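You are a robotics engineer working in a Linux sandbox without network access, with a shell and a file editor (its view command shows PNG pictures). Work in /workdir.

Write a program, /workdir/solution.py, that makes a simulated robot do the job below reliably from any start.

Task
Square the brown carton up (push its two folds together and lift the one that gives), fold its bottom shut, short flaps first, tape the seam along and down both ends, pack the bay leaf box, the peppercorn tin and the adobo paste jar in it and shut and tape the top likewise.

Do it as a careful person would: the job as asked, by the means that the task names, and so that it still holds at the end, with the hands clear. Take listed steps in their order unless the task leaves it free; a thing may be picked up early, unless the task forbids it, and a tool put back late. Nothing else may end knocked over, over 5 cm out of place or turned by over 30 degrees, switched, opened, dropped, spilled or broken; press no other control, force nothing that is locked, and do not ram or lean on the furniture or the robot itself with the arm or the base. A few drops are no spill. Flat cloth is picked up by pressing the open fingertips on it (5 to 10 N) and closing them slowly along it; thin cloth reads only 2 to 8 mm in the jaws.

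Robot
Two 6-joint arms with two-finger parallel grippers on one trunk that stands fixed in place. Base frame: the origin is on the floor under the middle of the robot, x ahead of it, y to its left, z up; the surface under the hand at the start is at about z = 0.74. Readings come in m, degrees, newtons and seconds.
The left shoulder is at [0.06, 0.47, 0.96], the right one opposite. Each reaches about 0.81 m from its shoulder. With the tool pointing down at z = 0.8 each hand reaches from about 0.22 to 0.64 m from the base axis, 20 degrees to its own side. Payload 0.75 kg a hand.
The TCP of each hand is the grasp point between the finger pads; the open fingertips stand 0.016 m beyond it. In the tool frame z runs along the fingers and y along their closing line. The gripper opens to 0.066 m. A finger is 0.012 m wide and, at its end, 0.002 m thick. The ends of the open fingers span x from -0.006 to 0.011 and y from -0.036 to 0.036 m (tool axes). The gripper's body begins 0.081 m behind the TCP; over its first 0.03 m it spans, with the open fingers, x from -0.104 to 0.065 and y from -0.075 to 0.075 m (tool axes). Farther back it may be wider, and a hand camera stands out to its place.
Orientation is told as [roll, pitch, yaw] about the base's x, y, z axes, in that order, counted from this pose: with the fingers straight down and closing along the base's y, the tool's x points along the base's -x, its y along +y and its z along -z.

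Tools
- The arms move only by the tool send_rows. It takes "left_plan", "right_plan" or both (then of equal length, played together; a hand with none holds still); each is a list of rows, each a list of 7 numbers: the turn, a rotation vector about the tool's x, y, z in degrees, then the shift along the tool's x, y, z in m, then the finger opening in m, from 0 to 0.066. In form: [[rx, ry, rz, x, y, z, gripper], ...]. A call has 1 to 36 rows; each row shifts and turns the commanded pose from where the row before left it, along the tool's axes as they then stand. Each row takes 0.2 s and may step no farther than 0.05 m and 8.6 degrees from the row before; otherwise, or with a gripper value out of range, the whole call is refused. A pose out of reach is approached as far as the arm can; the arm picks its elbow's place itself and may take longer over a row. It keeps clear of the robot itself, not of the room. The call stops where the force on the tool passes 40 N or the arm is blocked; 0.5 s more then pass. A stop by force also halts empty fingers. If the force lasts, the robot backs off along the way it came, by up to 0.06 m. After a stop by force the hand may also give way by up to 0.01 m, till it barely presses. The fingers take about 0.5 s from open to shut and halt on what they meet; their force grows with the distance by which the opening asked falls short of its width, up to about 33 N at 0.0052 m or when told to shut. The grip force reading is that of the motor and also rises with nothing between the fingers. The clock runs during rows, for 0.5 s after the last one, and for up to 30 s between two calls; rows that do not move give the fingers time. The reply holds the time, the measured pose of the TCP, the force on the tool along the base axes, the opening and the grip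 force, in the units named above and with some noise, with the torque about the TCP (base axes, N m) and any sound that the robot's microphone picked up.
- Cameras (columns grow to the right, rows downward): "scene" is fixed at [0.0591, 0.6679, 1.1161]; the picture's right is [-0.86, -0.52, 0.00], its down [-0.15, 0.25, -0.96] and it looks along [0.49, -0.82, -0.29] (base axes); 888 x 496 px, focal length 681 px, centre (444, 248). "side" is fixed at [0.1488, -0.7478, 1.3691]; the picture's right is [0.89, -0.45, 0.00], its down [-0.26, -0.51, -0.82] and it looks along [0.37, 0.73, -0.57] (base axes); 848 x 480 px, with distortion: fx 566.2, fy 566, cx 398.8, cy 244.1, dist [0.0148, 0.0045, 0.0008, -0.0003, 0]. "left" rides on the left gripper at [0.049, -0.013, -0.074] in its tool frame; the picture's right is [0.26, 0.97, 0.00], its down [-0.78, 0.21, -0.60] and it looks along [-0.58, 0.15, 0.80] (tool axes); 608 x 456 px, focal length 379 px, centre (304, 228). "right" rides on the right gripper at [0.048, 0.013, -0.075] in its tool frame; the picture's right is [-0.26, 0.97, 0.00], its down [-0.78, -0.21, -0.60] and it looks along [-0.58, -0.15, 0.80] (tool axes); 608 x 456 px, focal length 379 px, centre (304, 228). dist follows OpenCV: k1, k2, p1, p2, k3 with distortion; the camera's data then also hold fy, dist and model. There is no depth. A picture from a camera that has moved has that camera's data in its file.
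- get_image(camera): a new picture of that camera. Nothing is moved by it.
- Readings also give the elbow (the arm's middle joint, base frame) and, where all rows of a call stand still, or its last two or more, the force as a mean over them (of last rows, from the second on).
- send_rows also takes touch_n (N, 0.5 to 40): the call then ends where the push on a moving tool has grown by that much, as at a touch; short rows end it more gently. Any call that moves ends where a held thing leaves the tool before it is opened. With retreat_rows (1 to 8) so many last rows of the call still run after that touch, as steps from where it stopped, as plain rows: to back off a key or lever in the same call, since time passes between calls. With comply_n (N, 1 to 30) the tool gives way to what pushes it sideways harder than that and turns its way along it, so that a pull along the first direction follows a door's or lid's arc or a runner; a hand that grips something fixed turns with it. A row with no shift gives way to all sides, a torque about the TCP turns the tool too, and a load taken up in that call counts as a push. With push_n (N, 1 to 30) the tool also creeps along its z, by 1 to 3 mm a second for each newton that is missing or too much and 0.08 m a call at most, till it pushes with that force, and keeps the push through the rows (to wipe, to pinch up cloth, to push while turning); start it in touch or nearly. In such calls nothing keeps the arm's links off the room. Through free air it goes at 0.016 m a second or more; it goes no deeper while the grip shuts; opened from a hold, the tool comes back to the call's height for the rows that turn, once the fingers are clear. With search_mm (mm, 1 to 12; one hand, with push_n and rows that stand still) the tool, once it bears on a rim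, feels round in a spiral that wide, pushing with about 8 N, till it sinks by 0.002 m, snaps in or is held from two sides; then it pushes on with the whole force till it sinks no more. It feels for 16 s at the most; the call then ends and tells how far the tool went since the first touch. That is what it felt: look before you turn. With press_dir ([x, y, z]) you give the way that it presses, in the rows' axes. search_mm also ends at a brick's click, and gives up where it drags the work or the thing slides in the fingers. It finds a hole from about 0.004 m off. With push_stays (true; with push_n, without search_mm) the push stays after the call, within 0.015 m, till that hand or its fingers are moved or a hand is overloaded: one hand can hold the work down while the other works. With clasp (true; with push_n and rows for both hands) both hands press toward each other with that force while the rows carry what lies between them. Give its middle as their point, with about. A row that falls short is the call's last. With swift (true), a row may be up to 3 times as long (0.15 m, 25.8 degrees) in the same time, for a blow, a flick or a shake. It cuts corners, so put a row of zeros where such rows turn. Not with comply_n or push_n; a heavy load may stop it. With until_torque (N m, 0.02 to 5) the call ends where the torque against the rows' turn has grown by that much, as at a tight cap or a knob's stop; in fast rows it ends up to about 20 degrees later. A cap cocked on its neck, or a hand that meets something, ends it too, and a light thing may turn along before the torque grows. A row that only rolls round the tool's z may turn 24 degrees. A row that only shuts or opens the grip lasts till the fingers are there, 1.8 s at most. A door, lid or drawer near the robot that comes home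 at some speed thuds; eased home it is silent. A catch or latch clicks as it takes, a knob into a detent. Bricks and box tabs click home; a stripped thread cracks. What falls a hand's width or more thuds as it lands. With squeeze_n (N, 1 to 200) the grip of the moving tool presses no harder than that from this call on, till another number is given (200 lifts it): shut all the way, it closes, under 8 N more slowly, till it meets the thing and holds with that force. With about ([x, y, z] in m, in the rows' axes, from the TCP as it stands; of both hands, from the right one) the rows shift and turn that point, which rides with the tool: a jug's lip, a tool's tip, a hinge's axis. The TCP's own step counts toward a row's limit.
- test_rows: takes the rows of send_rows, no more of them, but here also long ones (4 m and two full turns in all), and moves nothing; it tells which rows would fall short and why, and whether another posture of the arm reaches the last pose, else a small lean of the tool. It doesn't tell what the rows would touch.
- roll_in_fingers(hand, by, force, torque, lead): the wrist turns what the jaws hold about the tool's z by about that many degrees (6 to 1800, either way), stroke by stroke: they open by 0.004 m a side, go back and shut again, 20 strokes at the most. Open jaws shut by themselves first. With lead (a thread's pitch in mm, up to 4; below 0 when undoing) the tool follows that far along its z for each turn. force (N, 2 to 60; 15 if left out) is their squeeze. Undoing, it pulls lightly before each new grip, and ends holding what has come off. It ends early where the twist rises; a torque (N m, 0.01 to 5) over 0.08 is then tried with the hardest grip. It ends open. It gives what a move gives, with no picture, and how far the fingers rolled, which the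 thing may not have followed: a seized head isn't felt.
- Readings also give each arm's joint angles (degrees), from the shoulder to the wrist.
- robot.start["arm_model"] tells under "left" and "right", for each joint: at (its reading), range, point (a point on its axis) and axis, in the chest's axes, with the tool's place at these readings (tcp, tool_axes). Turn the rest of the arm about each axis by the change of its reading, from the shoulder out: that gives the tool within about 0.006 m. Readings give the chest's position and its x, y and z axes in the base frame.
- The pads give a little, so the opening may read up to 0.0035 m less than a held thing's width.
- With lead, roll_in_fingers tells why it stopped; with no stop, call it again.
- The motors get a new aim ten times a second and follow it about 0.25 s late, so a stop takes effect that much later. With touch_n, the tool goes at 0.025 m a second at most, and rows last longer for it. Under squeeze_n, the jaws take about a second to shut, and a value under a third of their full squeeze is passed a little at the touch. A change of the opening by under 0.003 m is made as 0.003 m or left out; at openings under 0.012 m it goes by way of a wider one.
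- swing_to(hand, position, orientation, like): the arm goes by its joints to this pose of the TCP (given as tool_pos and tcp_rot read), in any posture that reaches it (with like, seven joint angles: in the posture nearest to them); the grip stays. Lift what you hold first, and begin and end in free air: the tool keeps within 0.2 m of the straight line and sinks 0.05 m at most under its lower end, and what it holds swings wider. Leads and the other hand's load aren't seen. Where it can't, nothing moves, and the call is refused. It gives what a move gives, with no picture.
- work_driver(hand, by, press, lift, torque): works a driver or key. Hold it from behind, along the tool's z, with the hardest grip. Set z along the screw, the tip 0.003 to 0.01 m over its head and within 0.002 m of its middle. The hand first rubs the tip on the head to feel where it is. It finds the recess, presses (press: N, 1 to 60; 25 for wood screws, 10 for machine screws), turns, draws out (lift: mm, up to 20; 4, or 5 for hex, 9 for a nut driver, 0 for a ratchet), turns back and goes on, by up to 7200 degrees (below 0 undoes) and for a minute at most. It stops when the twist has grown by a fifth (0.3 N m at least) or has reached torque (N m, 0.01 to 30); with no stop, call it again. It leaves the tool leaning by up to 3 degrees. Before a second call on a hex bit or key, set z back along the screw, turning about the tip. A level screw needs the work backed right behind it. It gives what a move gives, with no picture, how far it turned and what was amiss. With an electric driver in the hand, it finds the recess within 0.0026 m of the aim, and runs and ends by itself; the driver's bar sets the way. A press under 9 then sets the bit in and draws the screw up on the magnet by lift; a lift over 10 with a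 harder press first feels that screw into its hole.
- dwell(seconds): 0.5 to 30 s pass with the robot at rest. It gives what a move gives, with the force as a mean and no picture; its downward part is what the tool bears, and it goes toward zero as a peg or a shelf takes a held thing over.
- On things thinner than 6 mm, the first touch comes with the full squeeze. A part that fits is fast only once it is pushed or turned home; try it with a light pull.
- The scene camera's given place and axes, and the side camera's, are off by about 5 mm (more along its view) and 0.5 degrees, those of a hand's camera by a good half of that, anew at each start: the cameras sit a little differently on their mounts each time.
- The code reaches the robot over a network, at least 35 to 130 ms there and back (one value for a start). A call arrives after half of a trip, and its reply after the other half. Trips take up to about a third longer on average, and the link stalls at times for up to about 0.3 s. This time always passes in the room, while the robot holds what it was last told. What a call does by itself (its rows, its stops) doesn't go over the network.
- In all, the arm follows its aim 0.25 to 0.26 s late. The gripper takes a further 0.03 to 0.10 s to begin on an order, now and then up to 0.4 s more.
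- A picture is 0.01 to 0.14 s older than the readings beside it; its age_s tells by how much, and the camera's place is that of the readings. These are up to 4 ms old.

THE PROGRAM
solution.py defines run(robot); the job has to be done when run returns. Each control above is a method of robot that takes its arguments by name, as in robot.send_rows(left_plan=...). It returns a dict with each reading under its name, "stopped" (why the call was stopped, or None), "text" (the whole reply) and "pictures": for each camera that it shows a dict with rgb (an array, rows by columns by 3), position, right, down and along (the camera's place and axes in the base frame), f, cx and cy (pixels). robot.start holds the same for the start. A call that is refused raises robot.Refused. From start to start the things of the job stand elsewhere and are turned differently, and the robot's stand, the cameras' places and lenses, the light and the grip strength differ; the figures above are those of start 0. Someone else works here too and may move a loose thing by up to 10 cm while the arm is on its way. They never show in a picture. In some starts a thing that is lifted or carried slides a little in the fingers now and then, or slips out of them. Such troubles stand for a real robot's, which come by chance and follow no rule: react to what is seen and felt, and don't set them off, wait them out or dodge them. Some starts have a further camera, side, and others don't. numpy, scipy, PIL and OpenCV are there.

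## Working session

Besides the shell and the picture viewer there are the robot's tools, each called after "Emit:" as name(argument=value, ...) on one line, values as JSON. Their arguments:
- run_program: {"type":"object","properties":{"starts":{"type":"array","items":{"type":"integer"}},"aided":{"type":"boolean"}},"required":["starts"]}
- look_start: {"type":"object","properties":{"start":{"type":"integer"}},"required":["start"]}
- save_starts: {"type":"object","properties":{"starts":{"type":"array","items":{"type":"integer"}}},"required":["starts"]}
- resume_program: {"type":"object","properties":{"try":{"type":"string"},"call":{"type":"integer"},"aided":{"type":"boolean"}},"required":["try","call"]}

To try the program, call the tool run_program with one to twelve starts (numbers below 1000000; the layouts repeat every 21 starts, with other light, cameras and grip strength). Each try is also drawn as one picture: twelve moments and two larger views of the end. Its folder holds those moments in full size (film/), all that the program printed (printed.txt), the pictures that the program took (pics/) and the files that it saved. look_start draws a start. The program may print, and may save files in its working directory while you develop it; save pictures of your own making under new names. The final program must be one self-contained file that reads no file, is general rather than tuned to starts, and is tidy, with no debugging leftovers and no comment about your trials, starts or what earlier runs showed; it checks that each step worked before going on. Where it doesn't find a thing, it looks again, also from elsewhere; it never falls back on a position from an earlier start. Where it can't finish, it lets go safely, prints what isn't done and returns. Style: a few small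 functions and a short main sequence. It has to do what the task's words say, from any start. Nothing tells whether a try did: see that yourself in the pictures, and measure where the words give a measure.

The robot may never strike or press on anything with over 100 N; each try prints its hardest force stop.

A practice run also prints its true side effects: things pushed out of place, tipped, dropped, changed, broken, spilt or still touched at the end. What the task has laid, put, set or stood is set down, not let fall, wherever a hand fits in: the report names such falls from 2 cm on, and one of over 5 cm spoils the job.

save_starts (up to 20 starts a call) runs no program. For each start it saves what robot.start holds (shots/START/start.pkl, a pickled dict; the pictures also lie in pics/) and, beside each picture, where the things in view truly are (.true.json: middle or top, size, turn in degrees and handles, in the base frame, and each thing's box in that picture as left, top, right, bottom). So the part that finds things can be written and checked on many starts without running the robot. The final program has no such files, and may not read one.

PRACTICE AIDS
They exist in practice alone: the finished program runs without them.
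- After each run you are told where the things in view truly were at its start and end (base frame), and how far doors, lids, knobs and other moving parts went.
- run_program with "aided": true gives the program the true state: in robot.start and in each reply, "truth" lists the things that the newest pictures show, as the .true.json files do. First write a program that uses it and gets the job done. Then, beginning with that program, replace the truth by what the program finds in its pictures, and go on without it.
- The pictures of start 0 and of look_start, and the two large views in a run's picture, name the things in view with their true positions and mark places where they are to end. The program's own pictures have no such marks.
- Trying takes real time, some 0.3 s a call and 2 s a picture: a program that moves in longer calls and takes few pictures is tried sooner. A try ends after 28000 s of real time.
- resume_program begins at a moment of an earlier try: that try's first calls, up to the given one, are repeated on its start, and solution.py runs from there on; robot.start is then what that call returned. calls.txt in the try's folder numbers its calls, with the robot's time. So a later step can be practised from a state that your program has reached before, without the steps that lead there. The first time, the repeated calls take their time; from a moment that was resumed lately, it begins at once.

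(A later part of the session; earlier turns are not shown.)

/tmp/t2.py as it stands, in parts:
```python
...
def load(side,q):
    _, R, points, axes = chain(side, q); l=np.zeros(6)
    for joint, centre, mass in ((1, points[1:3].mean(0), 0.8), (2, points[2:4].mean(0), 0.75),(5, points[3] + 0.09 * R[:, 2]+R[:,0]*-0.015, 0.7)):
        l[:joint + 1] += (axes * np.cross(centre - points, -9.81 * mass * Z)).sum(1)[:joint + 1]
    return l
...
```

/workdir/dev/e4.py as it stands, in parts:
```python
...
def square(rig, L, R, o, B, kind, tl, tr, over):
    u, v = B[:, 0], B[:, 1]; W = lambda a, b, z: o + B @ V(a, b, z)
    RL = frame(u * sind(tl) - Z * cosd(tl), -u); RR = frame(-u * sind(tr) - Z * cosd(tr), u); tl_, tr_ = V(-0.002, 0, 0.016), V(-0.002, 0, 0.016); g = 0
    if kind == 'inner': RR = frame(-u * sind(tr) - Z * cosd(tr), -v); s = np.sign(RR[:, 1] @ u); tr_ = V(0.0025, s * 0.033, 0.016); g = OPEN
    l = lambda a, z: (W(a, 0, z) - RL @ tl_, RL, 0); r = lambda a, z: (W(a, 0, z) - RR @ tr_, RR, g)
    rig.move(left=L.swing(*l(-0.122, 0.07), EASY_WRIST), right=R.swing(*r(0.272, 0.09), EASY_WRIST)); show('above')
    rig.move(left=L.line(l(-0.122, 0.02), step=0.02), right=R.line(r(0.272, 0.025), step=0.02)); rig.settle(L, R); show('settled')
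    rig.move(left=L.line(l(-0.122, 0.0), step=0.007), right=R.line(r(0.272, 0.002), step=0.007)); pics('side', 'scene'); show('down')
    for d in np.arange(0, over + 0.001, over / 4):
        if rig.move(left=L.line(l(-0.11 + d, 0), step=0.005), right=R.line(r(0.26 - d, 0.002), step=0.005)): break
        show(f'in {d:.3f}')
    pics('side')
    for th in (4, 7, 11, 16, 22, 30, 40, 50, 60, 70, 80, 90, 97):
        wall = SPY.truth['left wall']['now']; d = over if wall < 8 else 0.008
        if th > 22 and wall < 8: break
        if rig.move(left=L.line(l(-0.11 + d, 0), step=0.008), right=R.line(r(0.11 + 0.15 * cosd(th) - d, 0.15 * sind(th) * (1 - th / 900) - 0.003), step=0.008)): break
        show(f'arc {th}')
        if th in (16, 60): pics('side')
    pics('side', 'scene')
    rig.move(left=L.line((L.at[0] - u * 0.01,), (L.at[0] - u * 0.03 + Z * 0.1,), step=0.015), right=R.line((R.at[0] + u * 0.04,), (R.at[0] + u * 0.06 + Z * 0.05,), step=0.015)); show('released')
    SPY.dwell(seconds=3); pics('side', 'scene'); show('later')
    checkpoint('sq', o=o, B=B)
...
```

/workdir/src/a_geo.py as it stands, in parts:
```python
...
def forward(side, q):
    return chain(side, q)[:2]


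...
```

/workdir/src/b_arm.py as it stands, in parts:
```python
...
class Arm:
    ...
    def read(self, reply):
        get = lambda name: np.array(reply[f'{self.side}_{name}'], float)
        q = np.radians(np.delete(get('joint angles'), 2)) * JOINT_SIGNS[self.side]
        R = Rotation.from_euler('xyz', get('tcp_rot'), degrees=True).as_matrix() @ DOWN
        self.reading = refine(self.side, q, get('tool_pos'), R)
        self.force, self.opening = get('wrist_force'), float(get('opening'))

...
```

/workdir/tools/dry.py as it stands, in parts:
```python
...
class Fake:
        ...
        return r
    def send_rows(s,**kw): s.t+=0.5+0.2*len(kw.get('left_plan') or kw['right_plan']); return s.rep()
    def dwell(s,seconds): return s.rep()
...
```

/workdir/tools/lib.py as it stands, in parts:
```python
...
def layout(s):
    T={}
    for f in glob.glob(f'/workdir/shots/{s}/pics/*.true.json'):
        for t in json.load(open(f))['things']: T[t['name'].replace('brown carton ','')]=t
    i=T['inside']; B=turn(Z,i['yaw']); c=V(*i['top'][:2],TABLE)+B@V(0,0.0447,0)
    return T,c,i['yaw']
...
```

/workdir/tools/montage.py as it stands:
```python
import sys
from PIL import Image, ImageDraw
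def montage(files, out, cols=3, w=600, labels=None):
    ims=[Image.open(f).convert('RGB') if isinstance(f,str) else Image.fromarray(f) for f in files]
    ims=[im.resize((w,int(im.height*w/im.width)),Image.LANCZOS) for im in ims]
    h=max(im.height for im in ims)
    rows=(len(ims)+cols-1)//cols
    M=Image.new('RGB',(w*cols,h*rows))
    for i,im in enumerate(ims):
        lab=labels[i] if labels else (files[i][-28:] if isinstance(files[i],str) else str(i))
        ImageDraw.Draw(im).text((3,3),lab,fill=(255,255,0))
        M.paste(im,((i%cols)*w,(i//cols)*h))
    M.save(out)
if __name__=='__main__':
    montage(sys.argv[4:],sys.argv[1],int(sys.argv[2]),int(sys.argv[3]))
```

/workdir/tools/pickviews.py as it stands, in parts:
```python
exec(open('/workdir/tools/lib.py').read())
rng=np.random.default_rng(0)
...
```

```bash
cd /workdir; for s in 10 26 5 31 16; do echo == $s; grep -v "pics\|^{\|CHECK" runs/008_start$s/log.txt | sed -e 's/bot .* top [-0-9/]* //' -e "s/{'name.*//" | cut -c1-150; done
```

```text
== 10
calib [ 0.4228 -0.0345  0.74  ] -90.19962416984748 [ 2.6  5.2 11.5  2.1  1.9  1.9  2.1  1.4  3.2  4.5] [ 1.6 -0.5  0.6 -2.5  1.8  0.6] [-0.4 -0.2  0.4
None
[30] above t=68 l:e-2/0/-1 F-7/5/3 o0 r:e0/1/1 F2/1/4 o0 wall 2.0 [0.423, -0.038, 0.742] -91.0 0
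[34] settled t=71 l:e1/-0/-0 F-3/3/3 o0 r:e-1/-0/-2 F3/2/-2 o0 wall 2.0 [0.423, -0.038, 0.742] -91.0 0
[37] down t=73 l:e3/-0/5 F-4/6/9 o0 r:e1/-1/3 F-1/-1/4 o0 wall 2.0 [0.423, -0.038, 0.742] -91.0 0
[38] in 0.000 t=74 l:e8/4/5 F-9/10/8 o0 r:e3/-1/4 F-8/-3/3 o0 wall 2.0 [0.423, -0.038, 0.742] -91.0 0
[39] in 0.010 t=75 l:e13/10/5 F-10/14/9 o0 r:e4/-10/4 F-10/-8/4 o0 wall 2.0 [0.427, -0.037, 0.742] -92.0 0
[40] in 0.020 t=76 l:e20/18/5 F-9/16/10 o0 r:e6/-21/4 F-11/-14/7 o0 wall 2.0 [0.429, -0.038, 0.742] -92.0 0
[41] in 0.030 t=77 l:e27/27/4 F-11/22/14 o0 r:e9/-31/4 F-14/-20/14 o0 wall 2.0 [0.435, -0.038, 0.742] -92.0 0
[42] in 0.040 t=78 l:e36/37/5 F-11/25/14 o0 r:e13/-41/4 F-16/-24/16 o0 wall 2.0 [0.442, -0.039, 0.742] -93.0 0
[44] arc 4 t=79 l:e36/37/5 F-9/25/14 o0 r:e14/-42/-1 F-2/-19/-4 o0 wall 2.1 [0.443, -0.039, 0.743] -93.0 0
[45] arc 7 t=80 l:e36/36/5 F-9/24/13 o0 r:e14/-42/-3 F-1/-17/-9 o0 wall 2.2 [0.443, -0.039, 0.744] -93.0 1
[46] arc 11 t=81 l:e36/36/5 F-8/23/14 o0 r:e14/-43/-2 F-2/-18/-7 o0 wall 8.6 [0.443, -0.039, 0.742] -93.0 0
[47] arc 16 t=82 l:e6/-0/5 F8/-8/-3 o0 r:e3/-2/4 F9/5/-5 o0 wall 2.0 [0.424, -0.046, 0.742] -91.0 0
[49] arc 22 t=84 l:e5/-0/5 F-7/8/4 o0 r:e2/-1/7 F-9/-5/1 o0 wall 2.0 [0.426, -0.078, 0.742] -92.0 0
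[52] released t=86 l:e3/2/-1 F5/-4/-5 o0 r:e0/-3/3 F-2/-1/-6 o0 wall 2.0 [0.426, -0.078, 0.742] -92.0 0
[55] later t=90 l:e3/2/-1 F5/-4/-5 o0 r:e0/-3/3 F-2/-1/-6 o0 wall 2.0 [0.426, -0.078, 0.742] -92.0 0
== 26
calib [ 0.3369 -0.1431  0.74  ] -60.34019102521495 [4.1 4.1 2.1 3.3 5.1 0.7 1.  1.3 1.8 1.9] [-0.1 -0.1  0.2  0.5  0.1  1.9] [-1.6 -0.2  0.2  4.7  0.1
[30] above t=69 l:e-1/-1/0 F-3/9/2 o0 r:e1/3/-1 F1/1/4 o0 wall 2.0 [0.338, -0.145, 0.742] -60.0 0
[34] settled t=73 l:e1/2/-2 F0/-2/-0 o0 r:e-3/-0/-2 F-5/-0/-2 o0 wall 2.0 [0.338, -0.145, 0.742] -60.0 0
[37] down t=74 l:e1/3/4 F-3/9/12 o0 r:e-2/-1/2 F-9/0/6 o0 wall 2.0 [0.338, -0.145, 0.742] -60.0 0
[38] in 0.000 t=76 l:e-2/6/4 F-10/23/17 o0 r:e3/-2/4 F13/0/-6 o0 wall 2.0 [0.338, -0.145, 0.742] -60.0 0
[39] in 0.004 t=77 l:e-2/4/4 F-10/23/19 o0 r:e3/-3/5 F13/1/-5 o0 wall 2.0 [0.338, -0.145, 0.742] -60.0 0
[40] in 0.007 t=78 l:e-1/1/4 F-7/15/10 o0 r:e7/-10/6 F13/-2/-7 o0 wall 2.0 [0.338, -0.145, 0.742] -60.0 0
[41] in 0.011 t=79 l:e-2/2/4 F-8/16/11 o0 r:e9/-16/6 F16/-5/-6 o0 wall 2.0 [0.338, -0.145, 0.742] -60.0 0
[42] in 0.015 t=79 l:e-3/2/4 F-9/18/12 o0 r:e11/-22/7 F16/-8/-6 o0 wall 2.4 [0.338, -0.145, 0.742] -60.0 0
[44] arc 4 t=80 l:e-3/2/4 F-9/18/12 o0 r:e12/-23/7 F16/-7/-8 o0 wall 2.9 [0.338, -0.145, 0.742] -60.0 0
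[45] arc 7 t=81 l:e-3/2/4 F-8/17/12 o0 r:e9/-24/6 F10/-8/-5 o0 wall 5.4 [0.338, -0.145, 0.742] -60.0 0
[46] arc 11 t=82 l:e-3/2/4 F-8/17/12 o0 r:e10/-25/7 F12/-8/-6 o0 wall 7.3 [0.338, -0.145, 0.742] -60.0 0
[47] arc 16 t=83 l:e-3/2/4 F-7/17/13 o0 r:e11/-27/5 F12/-8/-5 o0 wall 7.7 [0.338, -0.145, 0.742] -60.0 0
[49] arc 22 t=84 l:e-3/2/4 F-8/16/13 o0 r:e12/-30/6 F14/-9/-4 o0 wall 7.7 [0.338, -0.145, 0.742] -60.0 0
[52] released t=87 l:e1/6/-1 F5/-10/-5 o0 r:e2/-4/3 F0/0/-6 o0 wall 2.0 [0.338, -0.145, 0.742] -60.0 0
[55] later t=91 l:e1/6/-1 F5/-10/-5 o0 r:e2/-4/3 F0/0/-6 o0 wall 2.0 [0.338, -0.145, 0.742] -60.0 0
== 5
calib [ 0.3377 -0.1442  0.74  ] -60.28917546456602 [4.3 4.4 2.  3.  4.4 1.  1.  0.8 1.2 1.7] [-0.1 -0.1  0.2  0.5  0.1  1.8] [-1.7 -0.2  0.2  4.7  0.1
[30] above t=70 l:e-2/1/-1 F-3/10/3 o0 r:e-1/2/-1 F3/-0/3 o0 wall 2.0 [0.338, -0.145, 0.742] -60.0 0
[34] settled t=74 l:e-0/3/-2 F-4/8/2 o0 r:e-1/-0/-1 F3/-0/0 o0 wall 2.0 [0.338, -0.145, 0.742] -60.0 0
[37] down t=76 l:e-0/3/5 F-7/18/15 o0 r:e-2/-2/2 F-5/-1/5 o0 wall 2.0 [0.338, -0.145, 0.742] -60.0 0
[38] in 0.000 t=77 l:e-1/1/5 F-7/16/8 o0 r:e1/-3/2 F12/0/-7 o0 wall 2.0 [0.338, -0.145, 0.742] -60.0 0
[39] in 0.010 t=78 l:e-3/1/5 F-9/19/12 o0 r:e7/-15/5 F15/-4/-6 o0 wall 2.0 [0.342, -0.151, 0.744] -61.0 0
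[40] in 0.020 t=79 l:e-5/3/5 F-13/28/18 o0 r:e14/-29/6 F18/-10/-5 o0 wall 2.0 [0.345, -0.158, 0.744] -61.0 1
    call 41 stops so far: 1, the hardest at 40 N
    call 41 stopped in row 2 (left hand): the force on the tool passed its limit at 40 N (the readings are from after the stop); the commanded pose is
    call 43 stops so far: 2, the hardest at 40 N
    call 43 stopped in row 5 (left hand): the force on the tool passed its limit at 40 N (the readings are from after the stop); the commanded pose is
    call 46 stops so far: 2, the hardest at 40 N
[46] released t=85 l:e-0/0/3 F5/-13/-4 o0 r:e-0/0/-6 F-0/1/-5 o0 wall 2.0 [0.352, -0.169, 0.742] -62.0 0
    call 47 stops so far: 2, the hardest at 40 N
[49] later t=88 l:e-0/0/3 F5/-13/-4 o0 r:e-0/0/-6 F-0/1/-5 o0 wall 2.0 [0.352, -0.169, 0.742] -62.0 0
    call 50 stops so far: 2, the hardest at 40 N
== 31
calib [ 0.4241 -0.034   0.74  ] -90.2181213196274 [ 2.4  4.9 11.5  2.8  1.8  1.9  2.1  1.2  1.7  4.2] [ 1.6 -0.6  0.7 -2.5  1.8  0.7] [-0.3 -0.3  0.5 
None
[30] above t=68 l:e-1/-1/-0 F-8/8/2 o0 r:e-1/1/-0 F2/-0/4 o0 wall 2.0 [0.423, -0.038, 0.742] -91.0 0
[34] settled t=72 l:e0/-0/0 F-7/8/1 o0 r:e-1/0/1 F2/1/3 o0 wall 2.0 [0.423, -0.038, 0.742] -91.0 0
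[37] down t=74 l:e-0/0/3 F-7/7/4 o0 r:e-2/1/0 F0/0/4 o0 wall 2.0 [0.423, -0.038, 0.742] -91.0 0
[38] in 0.000 t=75 l:e5/1/6 F-7/9/3 o0 r:e-0/-2/1 F-9/-4/4 o0 wall 2.0 [0.423, -0.038, 0.742] -91.0 0
[39] in 0.010 t=76 l:e11/10/5 F-10/16/5 o0 r:e2/-12/0 F-10/-10/7 o0 wall 2.0 [0.427, -0.038, 0.742] -91.0 0
[40] in 0.020 t=77 l:e19/19/4 F-11/19/6 o0 r:e4/-22/0 F-12/-14/9 o0 wall 2.0 [0.434, -0.038, 0.742] -92.0 0
[41] in 0.030 t=78 l:e27/29/4 F-11/24/8 o0 r:e8/-31/0 F-11/-18/12 o0 wall 2.0 [0.44, -0.037, 0.742] -93.0 0
[42] in 0.040 t=79 l:e36/39/4 F-12/28/9 o0 r:e11/-41/1 F-15/-23/13 o0 wall 2.0 [0.447, -0.038, 0.742] -94.0 0
[44] arc 4 t=80 l:e37/39/4 F-9/25/9 o0 r:e10/-42/-4 F-3/-18/-6 o0 wall 2.0 [0.448, -0.038, 0.742] -94.0 0
[45] arc 7 t=80 l:e37/39/4 F-9/25/10 o0 r:e10/-42/-6 F-0/-17/-7 o0 wall 2.0 [0.448, -0.038, 0.744] -94.0 1
[46] arc 11 t=82 l:e37/39/4 F-9/25/9 o0 r:e11/-43/-6 F-2/-18/-8 o0 wall 2.0 [0.448, -0.038, 0.747] -94.0 3
[47] arc 16 t=82 l:e37/39/4 F-9/24/10 o0 r:e13/-45/-5 F-3/-21/-7 o0 wall 2.0 [0.449, -0.038, 0.751] -94.0 5
[49] arc 22 t=84 l:e38/39/4 F-9/24/9 o0 r:e14/-49/-4 F-2/-20/-6 o0 wall 2.0 [0.449, -0.037, 0.755] -94.0 7
[52] released t=87 l:e3/1/3 F2/-1/-5 o0 r:e-1/0/1 F0/0/-6 o0 wall 2.0 [0.445, -0.041, 0.742] -94.0 0
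[55] later t=90 l:e3/1/3 F2/-1/-5 o0 r:e-1/0/1 F0/0/-6 o0 wall 2.0 [0.445, -0.041, 0.742] -94.0 0
== 16
calib [ 0.3353 -0.1663  0.74  ] -99.90792140016234 [4.1 4.6 8.3 1.6 1.9 5.1 2.2 8.5 2.7 3.7] [ 0.2 -0.2  0.2  0.7  0.3  0.3] [ 0.7 -0.   0.3 -0.7 -2.2
[30] above t=69 l:e-2/-3/1 F-6/10/4 o0 r:e-1/2/-1 F7/-1/-2 o0 wall 2.0 [0.332, -0.168, 0.742] -100.0 0
[34] settled t=73 l:e-0/1/-3 F0/-1/0 o0 r:e-1/1/-1 F-1/2/-5 o0 wall 2.0 [0.332, -0.168, 0.742] -100.0 0
[37] down t=74 l:e-1/1/8 F-8/13/15 o0 r:e2/1/3 F-4/1/4 o0 wall 2.0 [0.332, -0.168, 0.742] -100.0 0
[38] in 0.000 t=76 l:e6/7/8 F-9/15/14 o0 r:e2/-0/2 F-1/-1/4 o0 wall 2.0 [0.332, -0.168, 0.742] -100.0 0
[39] in 0.006 t=77 l:e9/9/8 F-8/17/14 o0 r:e2/-2/2 F-4/-3/2 o0 wall 2.0 [0.332, -0.168, 0.742] -100.0 0
[40] in 0.013 t=78 l:e12/12/8 F-11/22/17 o0 r:e3/-10/1 F-8/-11/7 o0 wall 2.0 [0.332, -0.168, 0.742] -100.0 0
[41] in 0.019 t=79 l:e21/18/7 F-10/25/16 o0 r:e3/-16/1 F-12/-18/13 o0 wall 2.0 [0.332, -0.168, 0.742] -100.0 0
[42] in 0.025 t=80 l:e31/23/8 F-9/27/17 o0 r:e6/-21/1 F-14/-23/19 o0 wall 2.0 [0.332, -0.168, 0.742] -100.0 0
[44] arc 4 t=81 l:e32/24/8 F-8/26/19 o0 r:e7/-21/1 F-5/-20/-9 o0 wall 2.0 [0.332, -0.168, 0.742] -100.0 0
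[45] arc 7 t=82 l:e32/24/8 F-8/26/18 o0 r:e9/-22/2 F-0/-20/-9 o0 wall 2.0 [0.332, -0.168, 0.742] -100.0 0
[46] arc 11 t=83 l:e32/24/8 F-8/26/18 o0 r:e9/-23/1 F-2/-22/-9 o0 wall 2.0 [0.332, -0.168, 0.742] -100.0 0
[47] arc 16 t=84 l:e33/24/8 F-7/25/19 o0 r:e9/-25/1 F-6/-23/-6 o0 wall 2.0 [0.332, -0.168, 0.742] -100.0 0
[49] arc 22 t=85 l:e33/24/8 F-5/25/19 o0 r:e11/-28/3 F-7/-25/-5 o0 wall 2.0 [0.332, -0.168, 0.742] -100.0 0
[52] released t=88 l:e-3/5/-3 F10/-10/-6 o0 r:e5/-1/3 F0/0/-7 o0 wall 2.0 [0.332, -0.168, 0.742] -100.0 0
[55] later t=91 l:e-3/5/-3 F10/-10/-6 o0 r:e5/-1/3 F0/0/-7 o0 wall 2.0 [0.332, -0.168, 0.742] -100.0 0
```

```bash
cd /workdir; for s in 27 8; do echo == $s; grep -v "pics\|^{\|CHECK" runs/008_start$s/log.txt | sed -e 's/wall .* top [-0-9/]* //' -e "s/{'name.*//" -e 's/ l:e[-0-9/]* F[-0-9/]* o[0-9]*//' -e 's/\[0[^|]*| gun//' | cut -c1-170; done
```

```text
== 27
calib [ 0.3925 -0.0989  0.74  ] -80.54012858348706 [ 2.3  3.8 10.4  1.6  2.2  5.6  3.8  5.3  6.4  6.1] [-0.6 -0.5  0.6  2.   1.2 -3.9] [ 0.5  0.2 -0.1 -1.5  1.6 -2.2] 
[34] over t=72 r:e-1/-1/-2 F1/-1/-2 o45  [0.425, -0.502, 0.769] 1.0 0 in hand -52/17/38 41/1/39  M [0.05, 0.17, -0.05]
[37] at t=75 r:e0/0/0 F2/-1/5 o45  [0.425, -0.502, 0.769] 1.0 0 in hand -51/17/0 43/0/0  M [0.03, 0.26, 0.04]
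[38] shut t=77 r:e-1/-0/-0 F2/-2/9 o22  [0.425, -0.501, 0.769] 1.0 0 in hand -52/18/-0 42/2/-0  M [0.06, 0.55, 0.1]
28.8
[42] lifted t=79 r:e-3/0/-4 F3/-1/-12 o22  [0.419, -0.501, 0.852] 1.0 38 in hand -48/17/33 27/1/-23  M [-0.14, -0.08, -0.03]
[43] dwelt t=82 r:e-3/0/-4 F3/-1/-12 o22  [0.42, -0.501, 0.852] 0.0 38 in hand -49/17/33 26/1/-25  M [-0.16, -0.04, 0.01]
[53] upright t=92 r:e1/1/-1 F-3/-1/-3 o22  [0.425, -0.23, 0.97] 62.0 122 in hand -45/22/38 26/4/-24  M [-0.48, 0.23, 0.0]
[55] press 0.02 t=96 r:e-0/1/4 F-1/-1/0 o22  [0.424, -0.23, 0.935] 61.0 122 in hand -45/21/37 26/4/-23  M [0.06, 0.27, 0.06]
[56] press 0.01 t=97 r:e-0/1/4 F-2/-0/0 o22  [0.424, -0.23, 0.925] 61.0 122 in hand -45/21/37 27/4/-23  M [0.06, 0.23, 0.11]
[57] press 0.004 t=98 r:e-0/1/4 F-1/-0/-0 o22  [0.423, -0.23, 0.919] 61.0 122 in hand -44/20/38 27/5/-23  M [0.09, 0.26, 0.08]
[58] press 0 t=99 r:e-1/1/3 F-5/-0/0 o22  [0.423, -0.23, 0.914] 62.0 122 in hand -45/21/37 26/4/-23  M [0.03, 0.24, 0.12]
[59] press -0.004 t=99 r:e-1/1/4 F-5/-0/0 o22  [0.423, -0.23, 0.91] 62.0 122 in hand -45/20/37 27/4/-23  M [0.05, 0.25, 0.12]
[62] drag 0.02 t=101 r:e0/2/3 F7/0/-12 o22  [0.404, -0.23, 0.909] 61.0 122 in hand -45/20/38 26/3/-22  M [-0.02, 0.23, 0.0]
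[63] drag 0.05 t=102 r:e1/1/2 F7/0/-13 o22  [0.375, -0.234, 0.909] 61.0 122 in hand -45/21/38 26/4/-23  M [-0.37, 0.24, -0.2]
[64] drag 0.09 t=104 r:e1/2/4 F6/1/-13 o22  [0.336, -0.237, 0.91] 61.0 122 in hand -46/20/38 26/4/-23  M [-0.27, 0.23, -0.06]
[65] drag 0.13 t=106 r:e-0/1/4 F5/-0/-13 o22  [0.294, -0.241, 0.911] 61.0 122 in hand -45/20/37 26/4/-23  M [0.06, 0.23, -0.05]
[70] raised t=109 r:e-1/1/5 F6/0/-12 o22  [0.273, -0.243, 0.956] 61.0 122 in hand -45/20/37 26/4/-23  M [-0.56, 0.17, 0.02]
[73] tilt -90 t=112 r:e3/2/5 F-6/0/-1 o22  [0.369, -0.234, 0.948] 94.0 131 in hand -42/21/37 29/5/-23  M [-0.25, 0.07, 0.09]
[74] tilt -70 t=114 r:e4/3/3 F-7/-1/0 o22  [0.416, -0.23, 0.919] 115.0 128 in hand -41/21/37 30/4/-24  M [-0.08, -0.02, 0.34]
[75] tilt -55 t=116 r:e4/2/3 F-8/-0/1 o22  [0.443, -0.228, 0.889] 127.0 123 in hand -40/21/37 32/4/-24  M [-0.15, -0.1, -0.05]
[78] tilt -42 t=118 r:e2/2/5 F-8/-1/1 o22  [0.458, -0.227, 0.859] 134.0 117 in hand -39/21/37 33/4/-24  M [-0.1, -0.17, 0.3]
[79] tilt -30 t=119 r:e5/2/5 F-8/-1/3 o22  [0.468, -0.226, 0.834] 139.0 111 in hand -39/19/37 33/3/-24  M [-0.3, -0.08, 0.15]
[82] tilt -20 t=120 r:e16/-4/22 F-1/-0/14 o22  [0.482, -0.229, 0.83] 139.0 106 in hand -38/18/38 33/2/-23  M [0.13, 0.21, -0.24]
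[83] away t=122 r:e3/1/2 F10/0/-13 o22  [0.438, -0.228, 0.864] 141.0 105 in hand -38/19/38 34/2/-24  M [0.0, -0.2, 0.0]
== 8
calib [ 0.4437 -0.1442  0.74  ] -89.98847433602093 [ 1.4  7.8 11.3  5.7  2.3  2.1  1.7 11.7  2.3  3.4] [ 0.8 -0.3  0.3 -2.   0.5 -0.5] [-1.4 -0.3  0.4  3.5  0.1 -2.4] 
[32] over t=70 r:e0/-0/-0 F1/0/4 o45  [0.456, -0.545, 0.769] 0.0 0 in hand -50/16/40 44/-1/40  M [-0.02, 0.31, 0.04]
[37] at t=74 r:e-4/1/-3 F-2/1/-6 o45  [0.456, -0.545, 0.769] 0.0 0 in hand -54/15/-4 40/-2/-2  M [-0.02, -0.3, -0.04]
[38] shut t=76 r:e-4/1/-2 F-3/0/1 o22  [0.456, -0.544, 0.769] 0.0 0 in hand -54/16/-3 40/-1/-1  M [-0.17, -0.29, -0.05]
24.8
[42] lifted t=78 r:e2/0/1 F1/-1/-12 o22  [0.458, -0.545, 0.856] 1.0 39 in hand -51/16/34 22/-2/-23  M [-0.09, 0.05, 0.0]
[43] dwelt t=81 r:e2/0/1 F1/-1/-12 o22  [0.458, -0.545, 0.857] 1.0 39 in hand -51/16/33 21/-2/-24  M [-0.13, 0.06, 0.02]
[53] upright t=91 r:e0/0/-2 F6/-1/-4 o22  [0.497, -0.273, 0.967] 79.0 127 in hand -49/18/34 25/1/-26  M [-0.21, 0.17, 0.26]
[55] press 0.02 t=94 r:e0/0/4 F2/0/1 o22  [0.497, -0.273, 0.934] 77.0 127 in hand -48/17/34 25/1/-25  M [0.06, 0.18, 0.12]
[56] press 0.01 t=95 r:e0/0/4 F2/0/0 o22  [0.497, -0.273, 0.924] 77.0 127 in hand -48/17/34 25/1/-24  M [0.07, 0.19, 0.09]
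[57] press 0.004 t=96 r:e-0/0/4 F-2/0/-1 o22  [0.497, -0.273, 0.917] 78.0 127 in hand -49/17/34 24/1/-25  M [-0.09, 0.14, -0.04]
[58] press 0 t=96 r:e-0/0/4 F-4/0/-0 o22  [0.496, -0.273, 0.913] 78.0 127 in hand -48/17/34 25/1/-25  M [-0.07, 0.16, -0.03]
[59] press -0.008 t=97 r:e-1/0/4 F-4/0/0 o22  [0.496, -0.273, 0.905] 78.0 127 in hand -49/17/34 25/0/-24  M [0.07, 0.18, 0.08]
[62] drag 0.02 t=99 r:e1/-0/4 F10/0/-12 o22  [0.478, -0.275, 0.905] 78.0 127 in hand -49/17/34 25/1/-25  M [-0.32, 0.08, -0.24]
[63] drag 0.05 t=100 r:e3/0/5 F10/0/-12 o22  [0.45, -0.278, 0.906] 78.0 127 in hand -48/17/33 25/1/-25  M [-0.11, 0.15, -0.06]
[64] drag 0.09 t=102 r:e2/-0/6 F10/0/-12 o22  [0.409, -0.282, 0.907] 78.0 127 in hand -48/17/33 25/1/-26  M [-0.38, 0.07, -0.29]
[65] drag 0.13 t=103 r:e1/-1/7 F7/-0/-12 o22  [0.369, -0.286, 0.909] 77.0 127 in hand -48/17/33 25/1/-26  M [0.0, 0.15, -0.04]
[70] tilt -90 t=106 r:e1/-1/7 F-8/0/-0 o22  [0.406, -0.283, 0.9] 94.0 129 in hand -48/17/33 25/1/-25  M [-0.36, 0.04, 0.07]
[71] tilt -70 t=108 r:e0/-1/6 F-8/0/-1 o22  [0.449, -0.278, 0.873] 117.0 127 in hand -48/17/34 25/0/-24  M [-0.08, -0.02, 0.27]
[72] tilt -55 t=110 r:e-0/-2/7 F-10/-0/0 o22  [0.474, -0.277, 0.844] 129.0 122 in hand -48/17/33 25/2/-25  M [-0.11, -0.1, 0.33]
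[75] tilt -42 t=111 r:e11/-9/26 F-7/-3/16 o22  [0.498, -0.279, 0.836] 136.0 117 in hand -49/15/35 26/3/-24  M [0.25, 0.49, 0.06]
[76] tilt -30 t=112 r:e21/-15/42 F-2/-3/26 o23  [0.516, -0.282, 0.83] 138.0 111 in hand -49/12/35 26/5/-25  M [0.87, 0.61, 0.2]
[79] tilt -20 t=114 r:e31/-25/47 F2/-3/27 o25  [0.532, -0.286, 0.821] 138.0 104 in hand -44/7/39 28/9/-22  M [1.29, 0.91, -0.2]
[80] away t=116 r:e3/-1/7 F12/0/-11 o22  [0.48, -0.271, 0.83] 140.0 106 in hand -38/17/38 32/2/-25  M [0.1, -0.11, -0.05]
```

```bash
cd /workdir; ls runs/008_start26/pics/*side.png runs/008_start10/pics/*side.png | tr '\n' ' '; python3 tools/montage.py view/a.png 3 640 $(ls runs/008_start26/pics/*side.png | sed -n '2p;3p;4p') $(ls runs/008_start10/pics/*side.png | sed -n '2p;3p;4p') $(ls runs/008_start16/pics/*side.png | sed -n '2p;3p;4p'); python3 tools/montage.py view/b.png 3 640 $(ls runs/008_start27/pics/*side.png | sed -n '2p;3p;4p') $(ls runs/008_start8/pics/*left.png | tail -5) $(ls runs/008_start8/pics/*right.png | tail -1)
```

```text
runs/008_start10/pics/000_side.png runs/008_start10/pics/046_side.png runs/008_start10/pics/054_side.png runs/008_start10/pics/059_side.png runs/008_start10/pics/062_side.png runs/008_start10/pics/067_side.png runs/008_start26/pics/000_side.png runs/008_start26/pics/045_side.png runs/008_start26/pics/052_side.png runs/008_start26/pics/058_side.png runs/008_start26/pics/060_side.png runs/008_start26/pics/065_side.png 
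```

View /workdir/view/a.png

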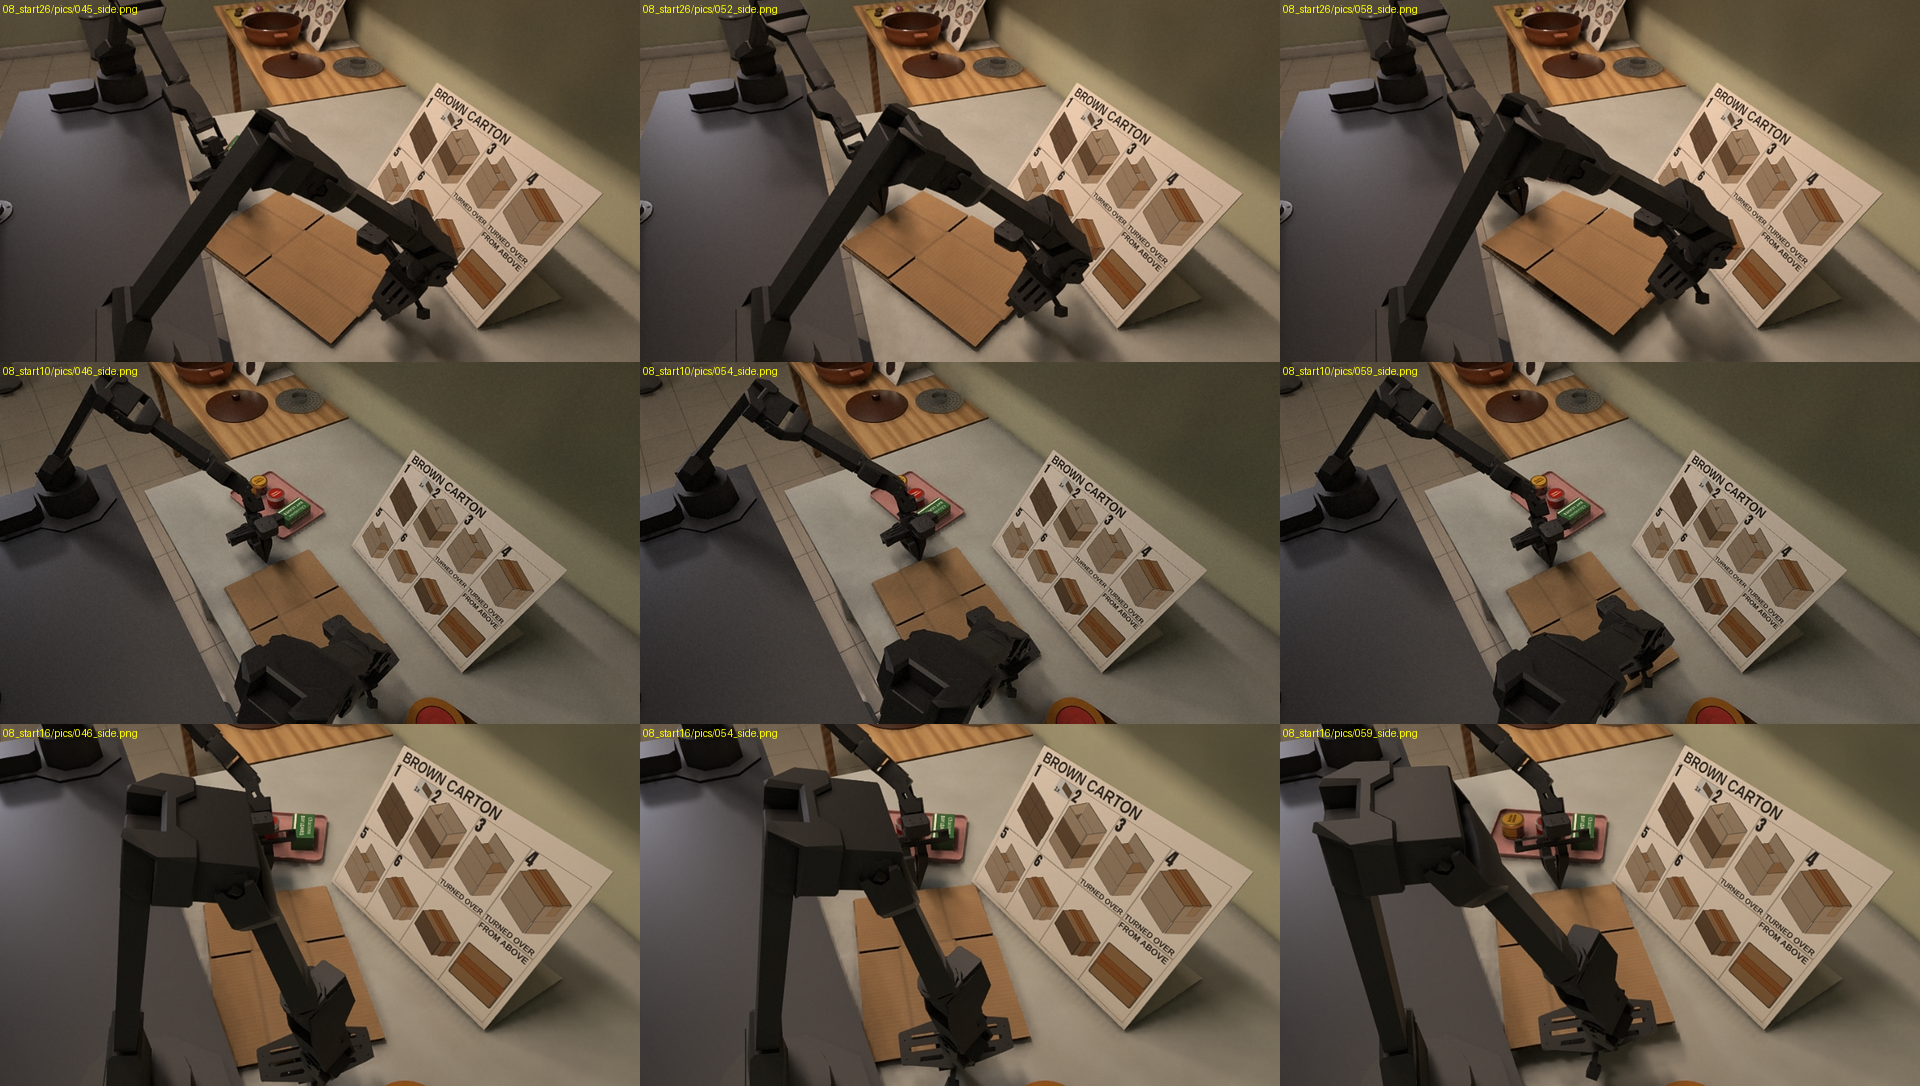

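View /workdir/view/b.png

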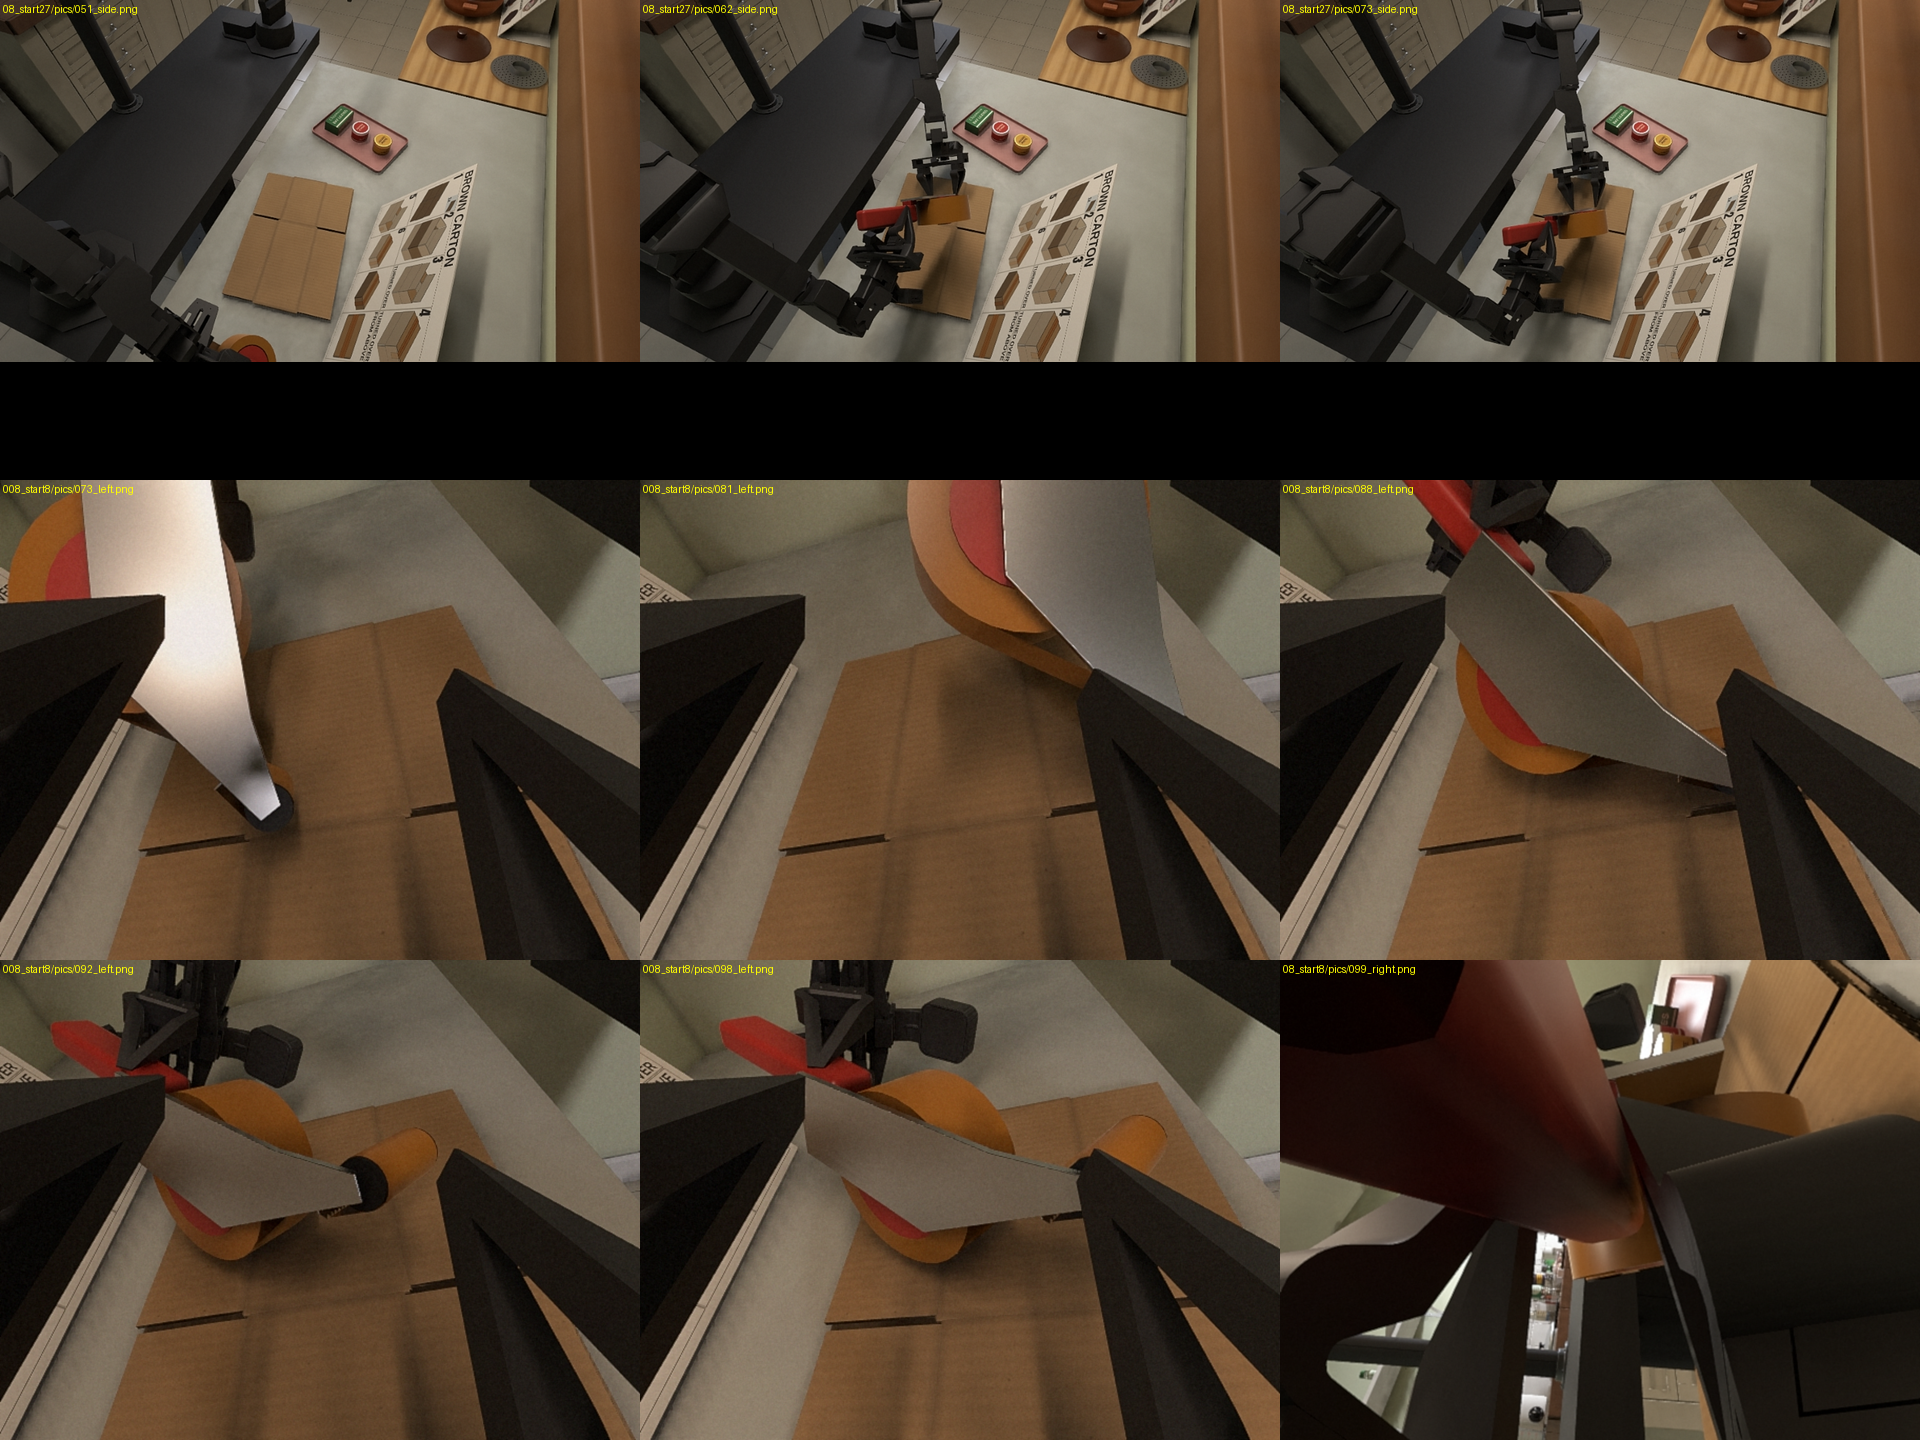

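```bash
cd /workdir; for s in 52; do echo == $s; grep -v "pics\|^{\|CHECK" runs/008_start$s/log.txt | sed -e 's/wall .* top [-0-9/]* //' -e "s/{'name.*//" -e 's/ l:e[-0-9/]* F[-0-9/]* o[0-9]*//' -e 's/\[0[^|]*| gun//' | cut -c1-170; done
cat > /tmp/t.py <<'E'
exec(open('/workdir/tools/lib.py').read())
for s in (26,16,10):
    L=pickle.load(open(f'runs/008_start{s}/log.pkl','rb'))
    for e in L[41:50]:
        if e['name']!='send_rows': continue
        T={t['name'].replace('brown carton ',''):t for t in e['rep']['truth']}; w=T.get('left wall',{})
        print(s,e['call'],w.get('now'),w.get('centre'),w.get('pivot'),T.get('back wall',{}).get('pivot'),T.get('inside',{}).get('top'),'brown carton' in T, forward('right',e['arms']['right']['reading']+e['arms']['right']['errors'][:6])[0])
E
python3 /tmp/t.py;  python3 tools/montage.py view/b.png 3 640 $(ls runs/008_start52/pics/*scene.png | sed -n '2p;3p;4p') $(ls runs/008_start52/pics/*right.png | tail -4 | head -3) $(ls runs/008_start52/pics/*left.png | tail -4 | sed -n '1p;2p;4p')
```

```text
== 52
calib [ 0.4245 -0.0339  0.74  ] -90.2232344807618 [1.7 3.9 2.1 1.4 2.7 2.7 2.7 0.8 1.7 4.5] [ 1.7 -0.5  0.7 -2.5  1.8  0.6] [-0.3 -0.4  0.4  2.4 -1.8  0.4] 
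None
[33] over t=69 r:e0/-1/-1 F-4/-2/0 o45  [0.456, -0.462, 0.769] -9.0 0 in hand -6/14/76 48/-4/-0  M [-0.02, -0.24, 0.05]
[35] at t=70 r:e0/-1/0 F-3/-0/7 o45  [0.456, -0.462, 0.769] -9.0 0 in hand -38/15/54 16/-4/-22  M [0.01, 0.17, -0.01]
[36] shut t=72 r:e0/-1/-0 F-2/0/5 o22  [0.456, -0.463, 0.769] -9.0 0 in hand -38/13/54 16/-5/-23  M [-0.17, 0.22, -0.15]
32.8
[40] lifted t=74 r:e-6/-3/-8 F-1/1/-12 o22  [0.451, -0.466, 0.87] -10.0 10 in hand -31/12/60 10/-5/-23  M [-0.09, 0.24, 0.02]
[41] dwelt t=77 r:e-6/-3/-8 F-1/1/-12 o22  [0.452, -0.466, 0.871] -10.0 10 in hand -32/12/61 10/-5/-23  M [-0.06, 0.29, 0.0]
[51] upright t=90 r:e0/0/0 F-14/-6/-8 o22  [0.479, -0.164, 0.965] 47.0 94 in hand -41/13/59 8/-4/-21  M [-0.15, -0.16, -0.1]
[53] press 0.02 t=93 r:e1/2/8 F2/1/1 o22  [0.479, -0.161, 0.933] 50.0 94 in hand -40/12/59 8/-4/-21  M [-0.27, 0.22, 0.08]
[54] press 0.01 t=94 r:e1/2/8 F1/0/0 o22  [0.48, -0.162, 0.924] 48.0 94 in hand -40/12/58 9/-4/-21  M [-0.18, 0.28, 0.12]
[55] press 0.004 t=95 r:e2/1/8 F2/1/0 o22  [0.481, -0.162, 0.917] 47.0 94 in hand -41/13/59 7/-5/-21  M [-0.23, 0.23, 0.15]
[56] press 0 t=96 r:e2/1/8 F2/0/1 o22  [0.48, -0.162, 0.913] 47.0 94 in hand -40/12/59 7/-4/-21  M [-0.28, 0.21, 0.13]
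[57] press -0.006 t=96 r:e2/4/14 F5/2/7 o22  [0.481, -0.159, 0.913] 48.0 94 in hand -41/12/59 8/-4/-21  M [-0.36, 0.34, 0.13]
[60] drag 0.02 t=98 r:e2/4/13 F13/5/1 o22  [0.464, -0.167, 0.914] 46.0 94 in hand -40/12/58 9/-4/-21  M [-0.18, 0.1, 0.14]
[61] drag 0.05 t=99 r:e2/4/13 F12/6/0 o22  [0.437, -0.179, 0.914] 46.0 94 in hand -40/13/58 8/-4/-22  M [-0.17, 0.14, 0.14]
[62] drag 0.09 t=101 r:e2/3/13 F11/4/-0 o22  [0.4, -0.197, 0.914] 46.0 94 in hand -40/13/58 9/-4/-21  M [-0.15, 0.17, 0.16]
[63] drag 0.13 t=103 r:e3/3/13 F10/4/-2 o22  [0.364, -0.214, 0.913] 47.0 94 in hand -40/12/59 9/-4/-21  M [-0.08, 0.07, 0.03]
[68] tilt -90 t=105 r:e1/1/13 F-9/-3/-1 o22  [0.384, -0.206, 0.906] 117.0 94 in hand -41/12/60 9/-4/-21  M [0.09, 0.12, -0.13]
[69] tilt -70 t=107 r:e-1/2/12 F-12/-5/-0 o22  [0.42, -0.188, 0.878] -164.0 93 in hand -42/12/61 7/-3/-19  M [-0.09, 0.09, -0.11]
[70] away t=109 r:e1/1/7 F17/8/-4 o22  [0.395, -0.203, 0.94] -163.0 93 in hand -42/12/60 8/-3/-19  M [-0.09, -0.34, -0.1]
26 41 2.0 [0.325, -0.121, 0.749] [0.362, -0.186, 0.75] [0.47, -0.377, 0.748] [0.303, -0.174, 0.819] False [ 0.4723 -0.3795  0.7618]
26 42 2.4 [0.326, -0.123, 0.75] [0.363, -0.188, 0.751] [0.472, -0.38, 0.749] [0.305, -0.176, 0.819] False [ 0.473  -0.3823  0.762 ]
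26 44 2.9 [0.327, -0.123, 0.751] [0.364, -0.188, 0.754] [0.472, -0.379, 0.754] [0.305, -0.175, 0.82] False [ 0.4733 -0.385   0.7631]
26 45 5.4 [0.326, -0.123, 0.754] [0.362, -0.188, 0.76] [0.469, -0.381, 0.761] [0.304, -0.175, 0.82] False [ 0.4736 -0.3851  0.7682]
26 46 7.3 [0.326, -0.123, 0.758] [0.362, -0.188, 0.767] [0.469, -0.38, 0.772] [0.304, -0.174, 0.822] False [ 0.4706 -0.3862  0.775 ]
26 47 7.7 [0.326, -0.122, 0.761] [0.361, -0.187, 0.772] [0.468, -0.379, 0.783] [0.302, -0.173, 0.825] False [ 0.4704 -0.3853  0.7859]
26 49 7.7 [0.325, -0.121, 0.763] [0.361, -0.186, 0.778] [0.467, -0.378, 0.798] [0.301, -0.169, 0.829] False [ 0.4697 -0.385   0.7965]
16 41 2.0 [0.348, -0.132, 0.748] [0.333, -0.206, 0.749] [0.29, -0.422, 0.75] [0.297, -0.158, 0.819] False [ 0.2939 -0.4274  0.7574]
16 42 2.0 [0.356, -0.133, 0.748] [0.341, -0.206, 0.75] [0.295, -0.421, 0.75] [0.306, -0.157, 0.819] False [ 0.295  -0.4274  0.7575]
16 44 2.0 [0.357, -0.133, 0.749] [0.341, -0.206, 0.751] [0.296, -0.421, 0.754] [0.306, -0.157, 0.82] False [ 0.2999 -0.4266  0.7574]
16 45 2.0 [0.358, -0.132, 0.751] [0.343, -0.206, 0.755] [0.298, -0.421, 0.764] [0.308, -0.155, 0.823] False [ 0.3008 -0.4262  0.7622]
16 46 2.0 [0.358, -0.132, 0.753] [0.343, -0.205, 0.759] [0.299, -0.42, 0.773] [0.308, -0.153, 0.826] False [ 0.3024 -0.4265  0.7712]
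16 47 2.0 [0.358, -0.132, 0.756] [0.343, -0.205, 0.764] [0.299, -0.419, 0.786] [0.309, -0.15, 0.829] False [ 0.3033 -0.4259  0.7805]
16 49 2.0 [0.36, -0.131, 0.759] [0.345, -0.204, 0.77] [0.302, -0.417, 0.801] [0.311, -0.147, 0.833] False [ 0.3033 -0.4249  0.7928]
10 41 2.0 [0.436, -0.003, 0.749] [0.433, -0.078, 0.75] [0.425, -0.298, 0.748] [0.39, -0.037, 0.819] True [ 0.428  -0.2985  0.7614]
10 42 2.0 [0.444, -0.004, 0.749] [0.44, -0.079, 0.75] [0.429, -0.298, 0.748] [0.398, -0.037, 0.819] True [ 0.4314 -0.2986  0.7615]
10 44 2.1 [0.445, -0.004, 0.749] [0.441, -0.079, 0.75] [0.43, -0.299, 0.749] [0.399, -0.037, 0.819] True [ 0.4349 -0.2991  0.7616]
10 45 2.2 [0.445, -0.004, 0.751] [0.441, -0.079, 0.752] [0.43, -0.298, 0.754] [0.399, -0.036, 0.821] True [ 0.4363 -0.2992  0.7622]
10 46 8.6 [0.445, -0.003, 0.758] [0.441, -0.078, 0.767] [0.431, -0.297, 0.765] [0.399, -0.037, 0.819] True [ 0.436  -0.2992  0.7676]
10 47 2.0 [0.425, -0.011, 0.748] [0.424, -0.086, 0.749] [0.421, -0.306, 0.749] [0.38, -0.046, 0.819] True [ 0.4365 -0.298   0.7787]
10 49 2.0 [0.427, -0.043, 0.748] [0.424, -0.118, 0.749] [0.417, -0.338, 0.749] [0.381, -0.077, 0.818] True [ 0.4246 -0.2863  0.7973]
```

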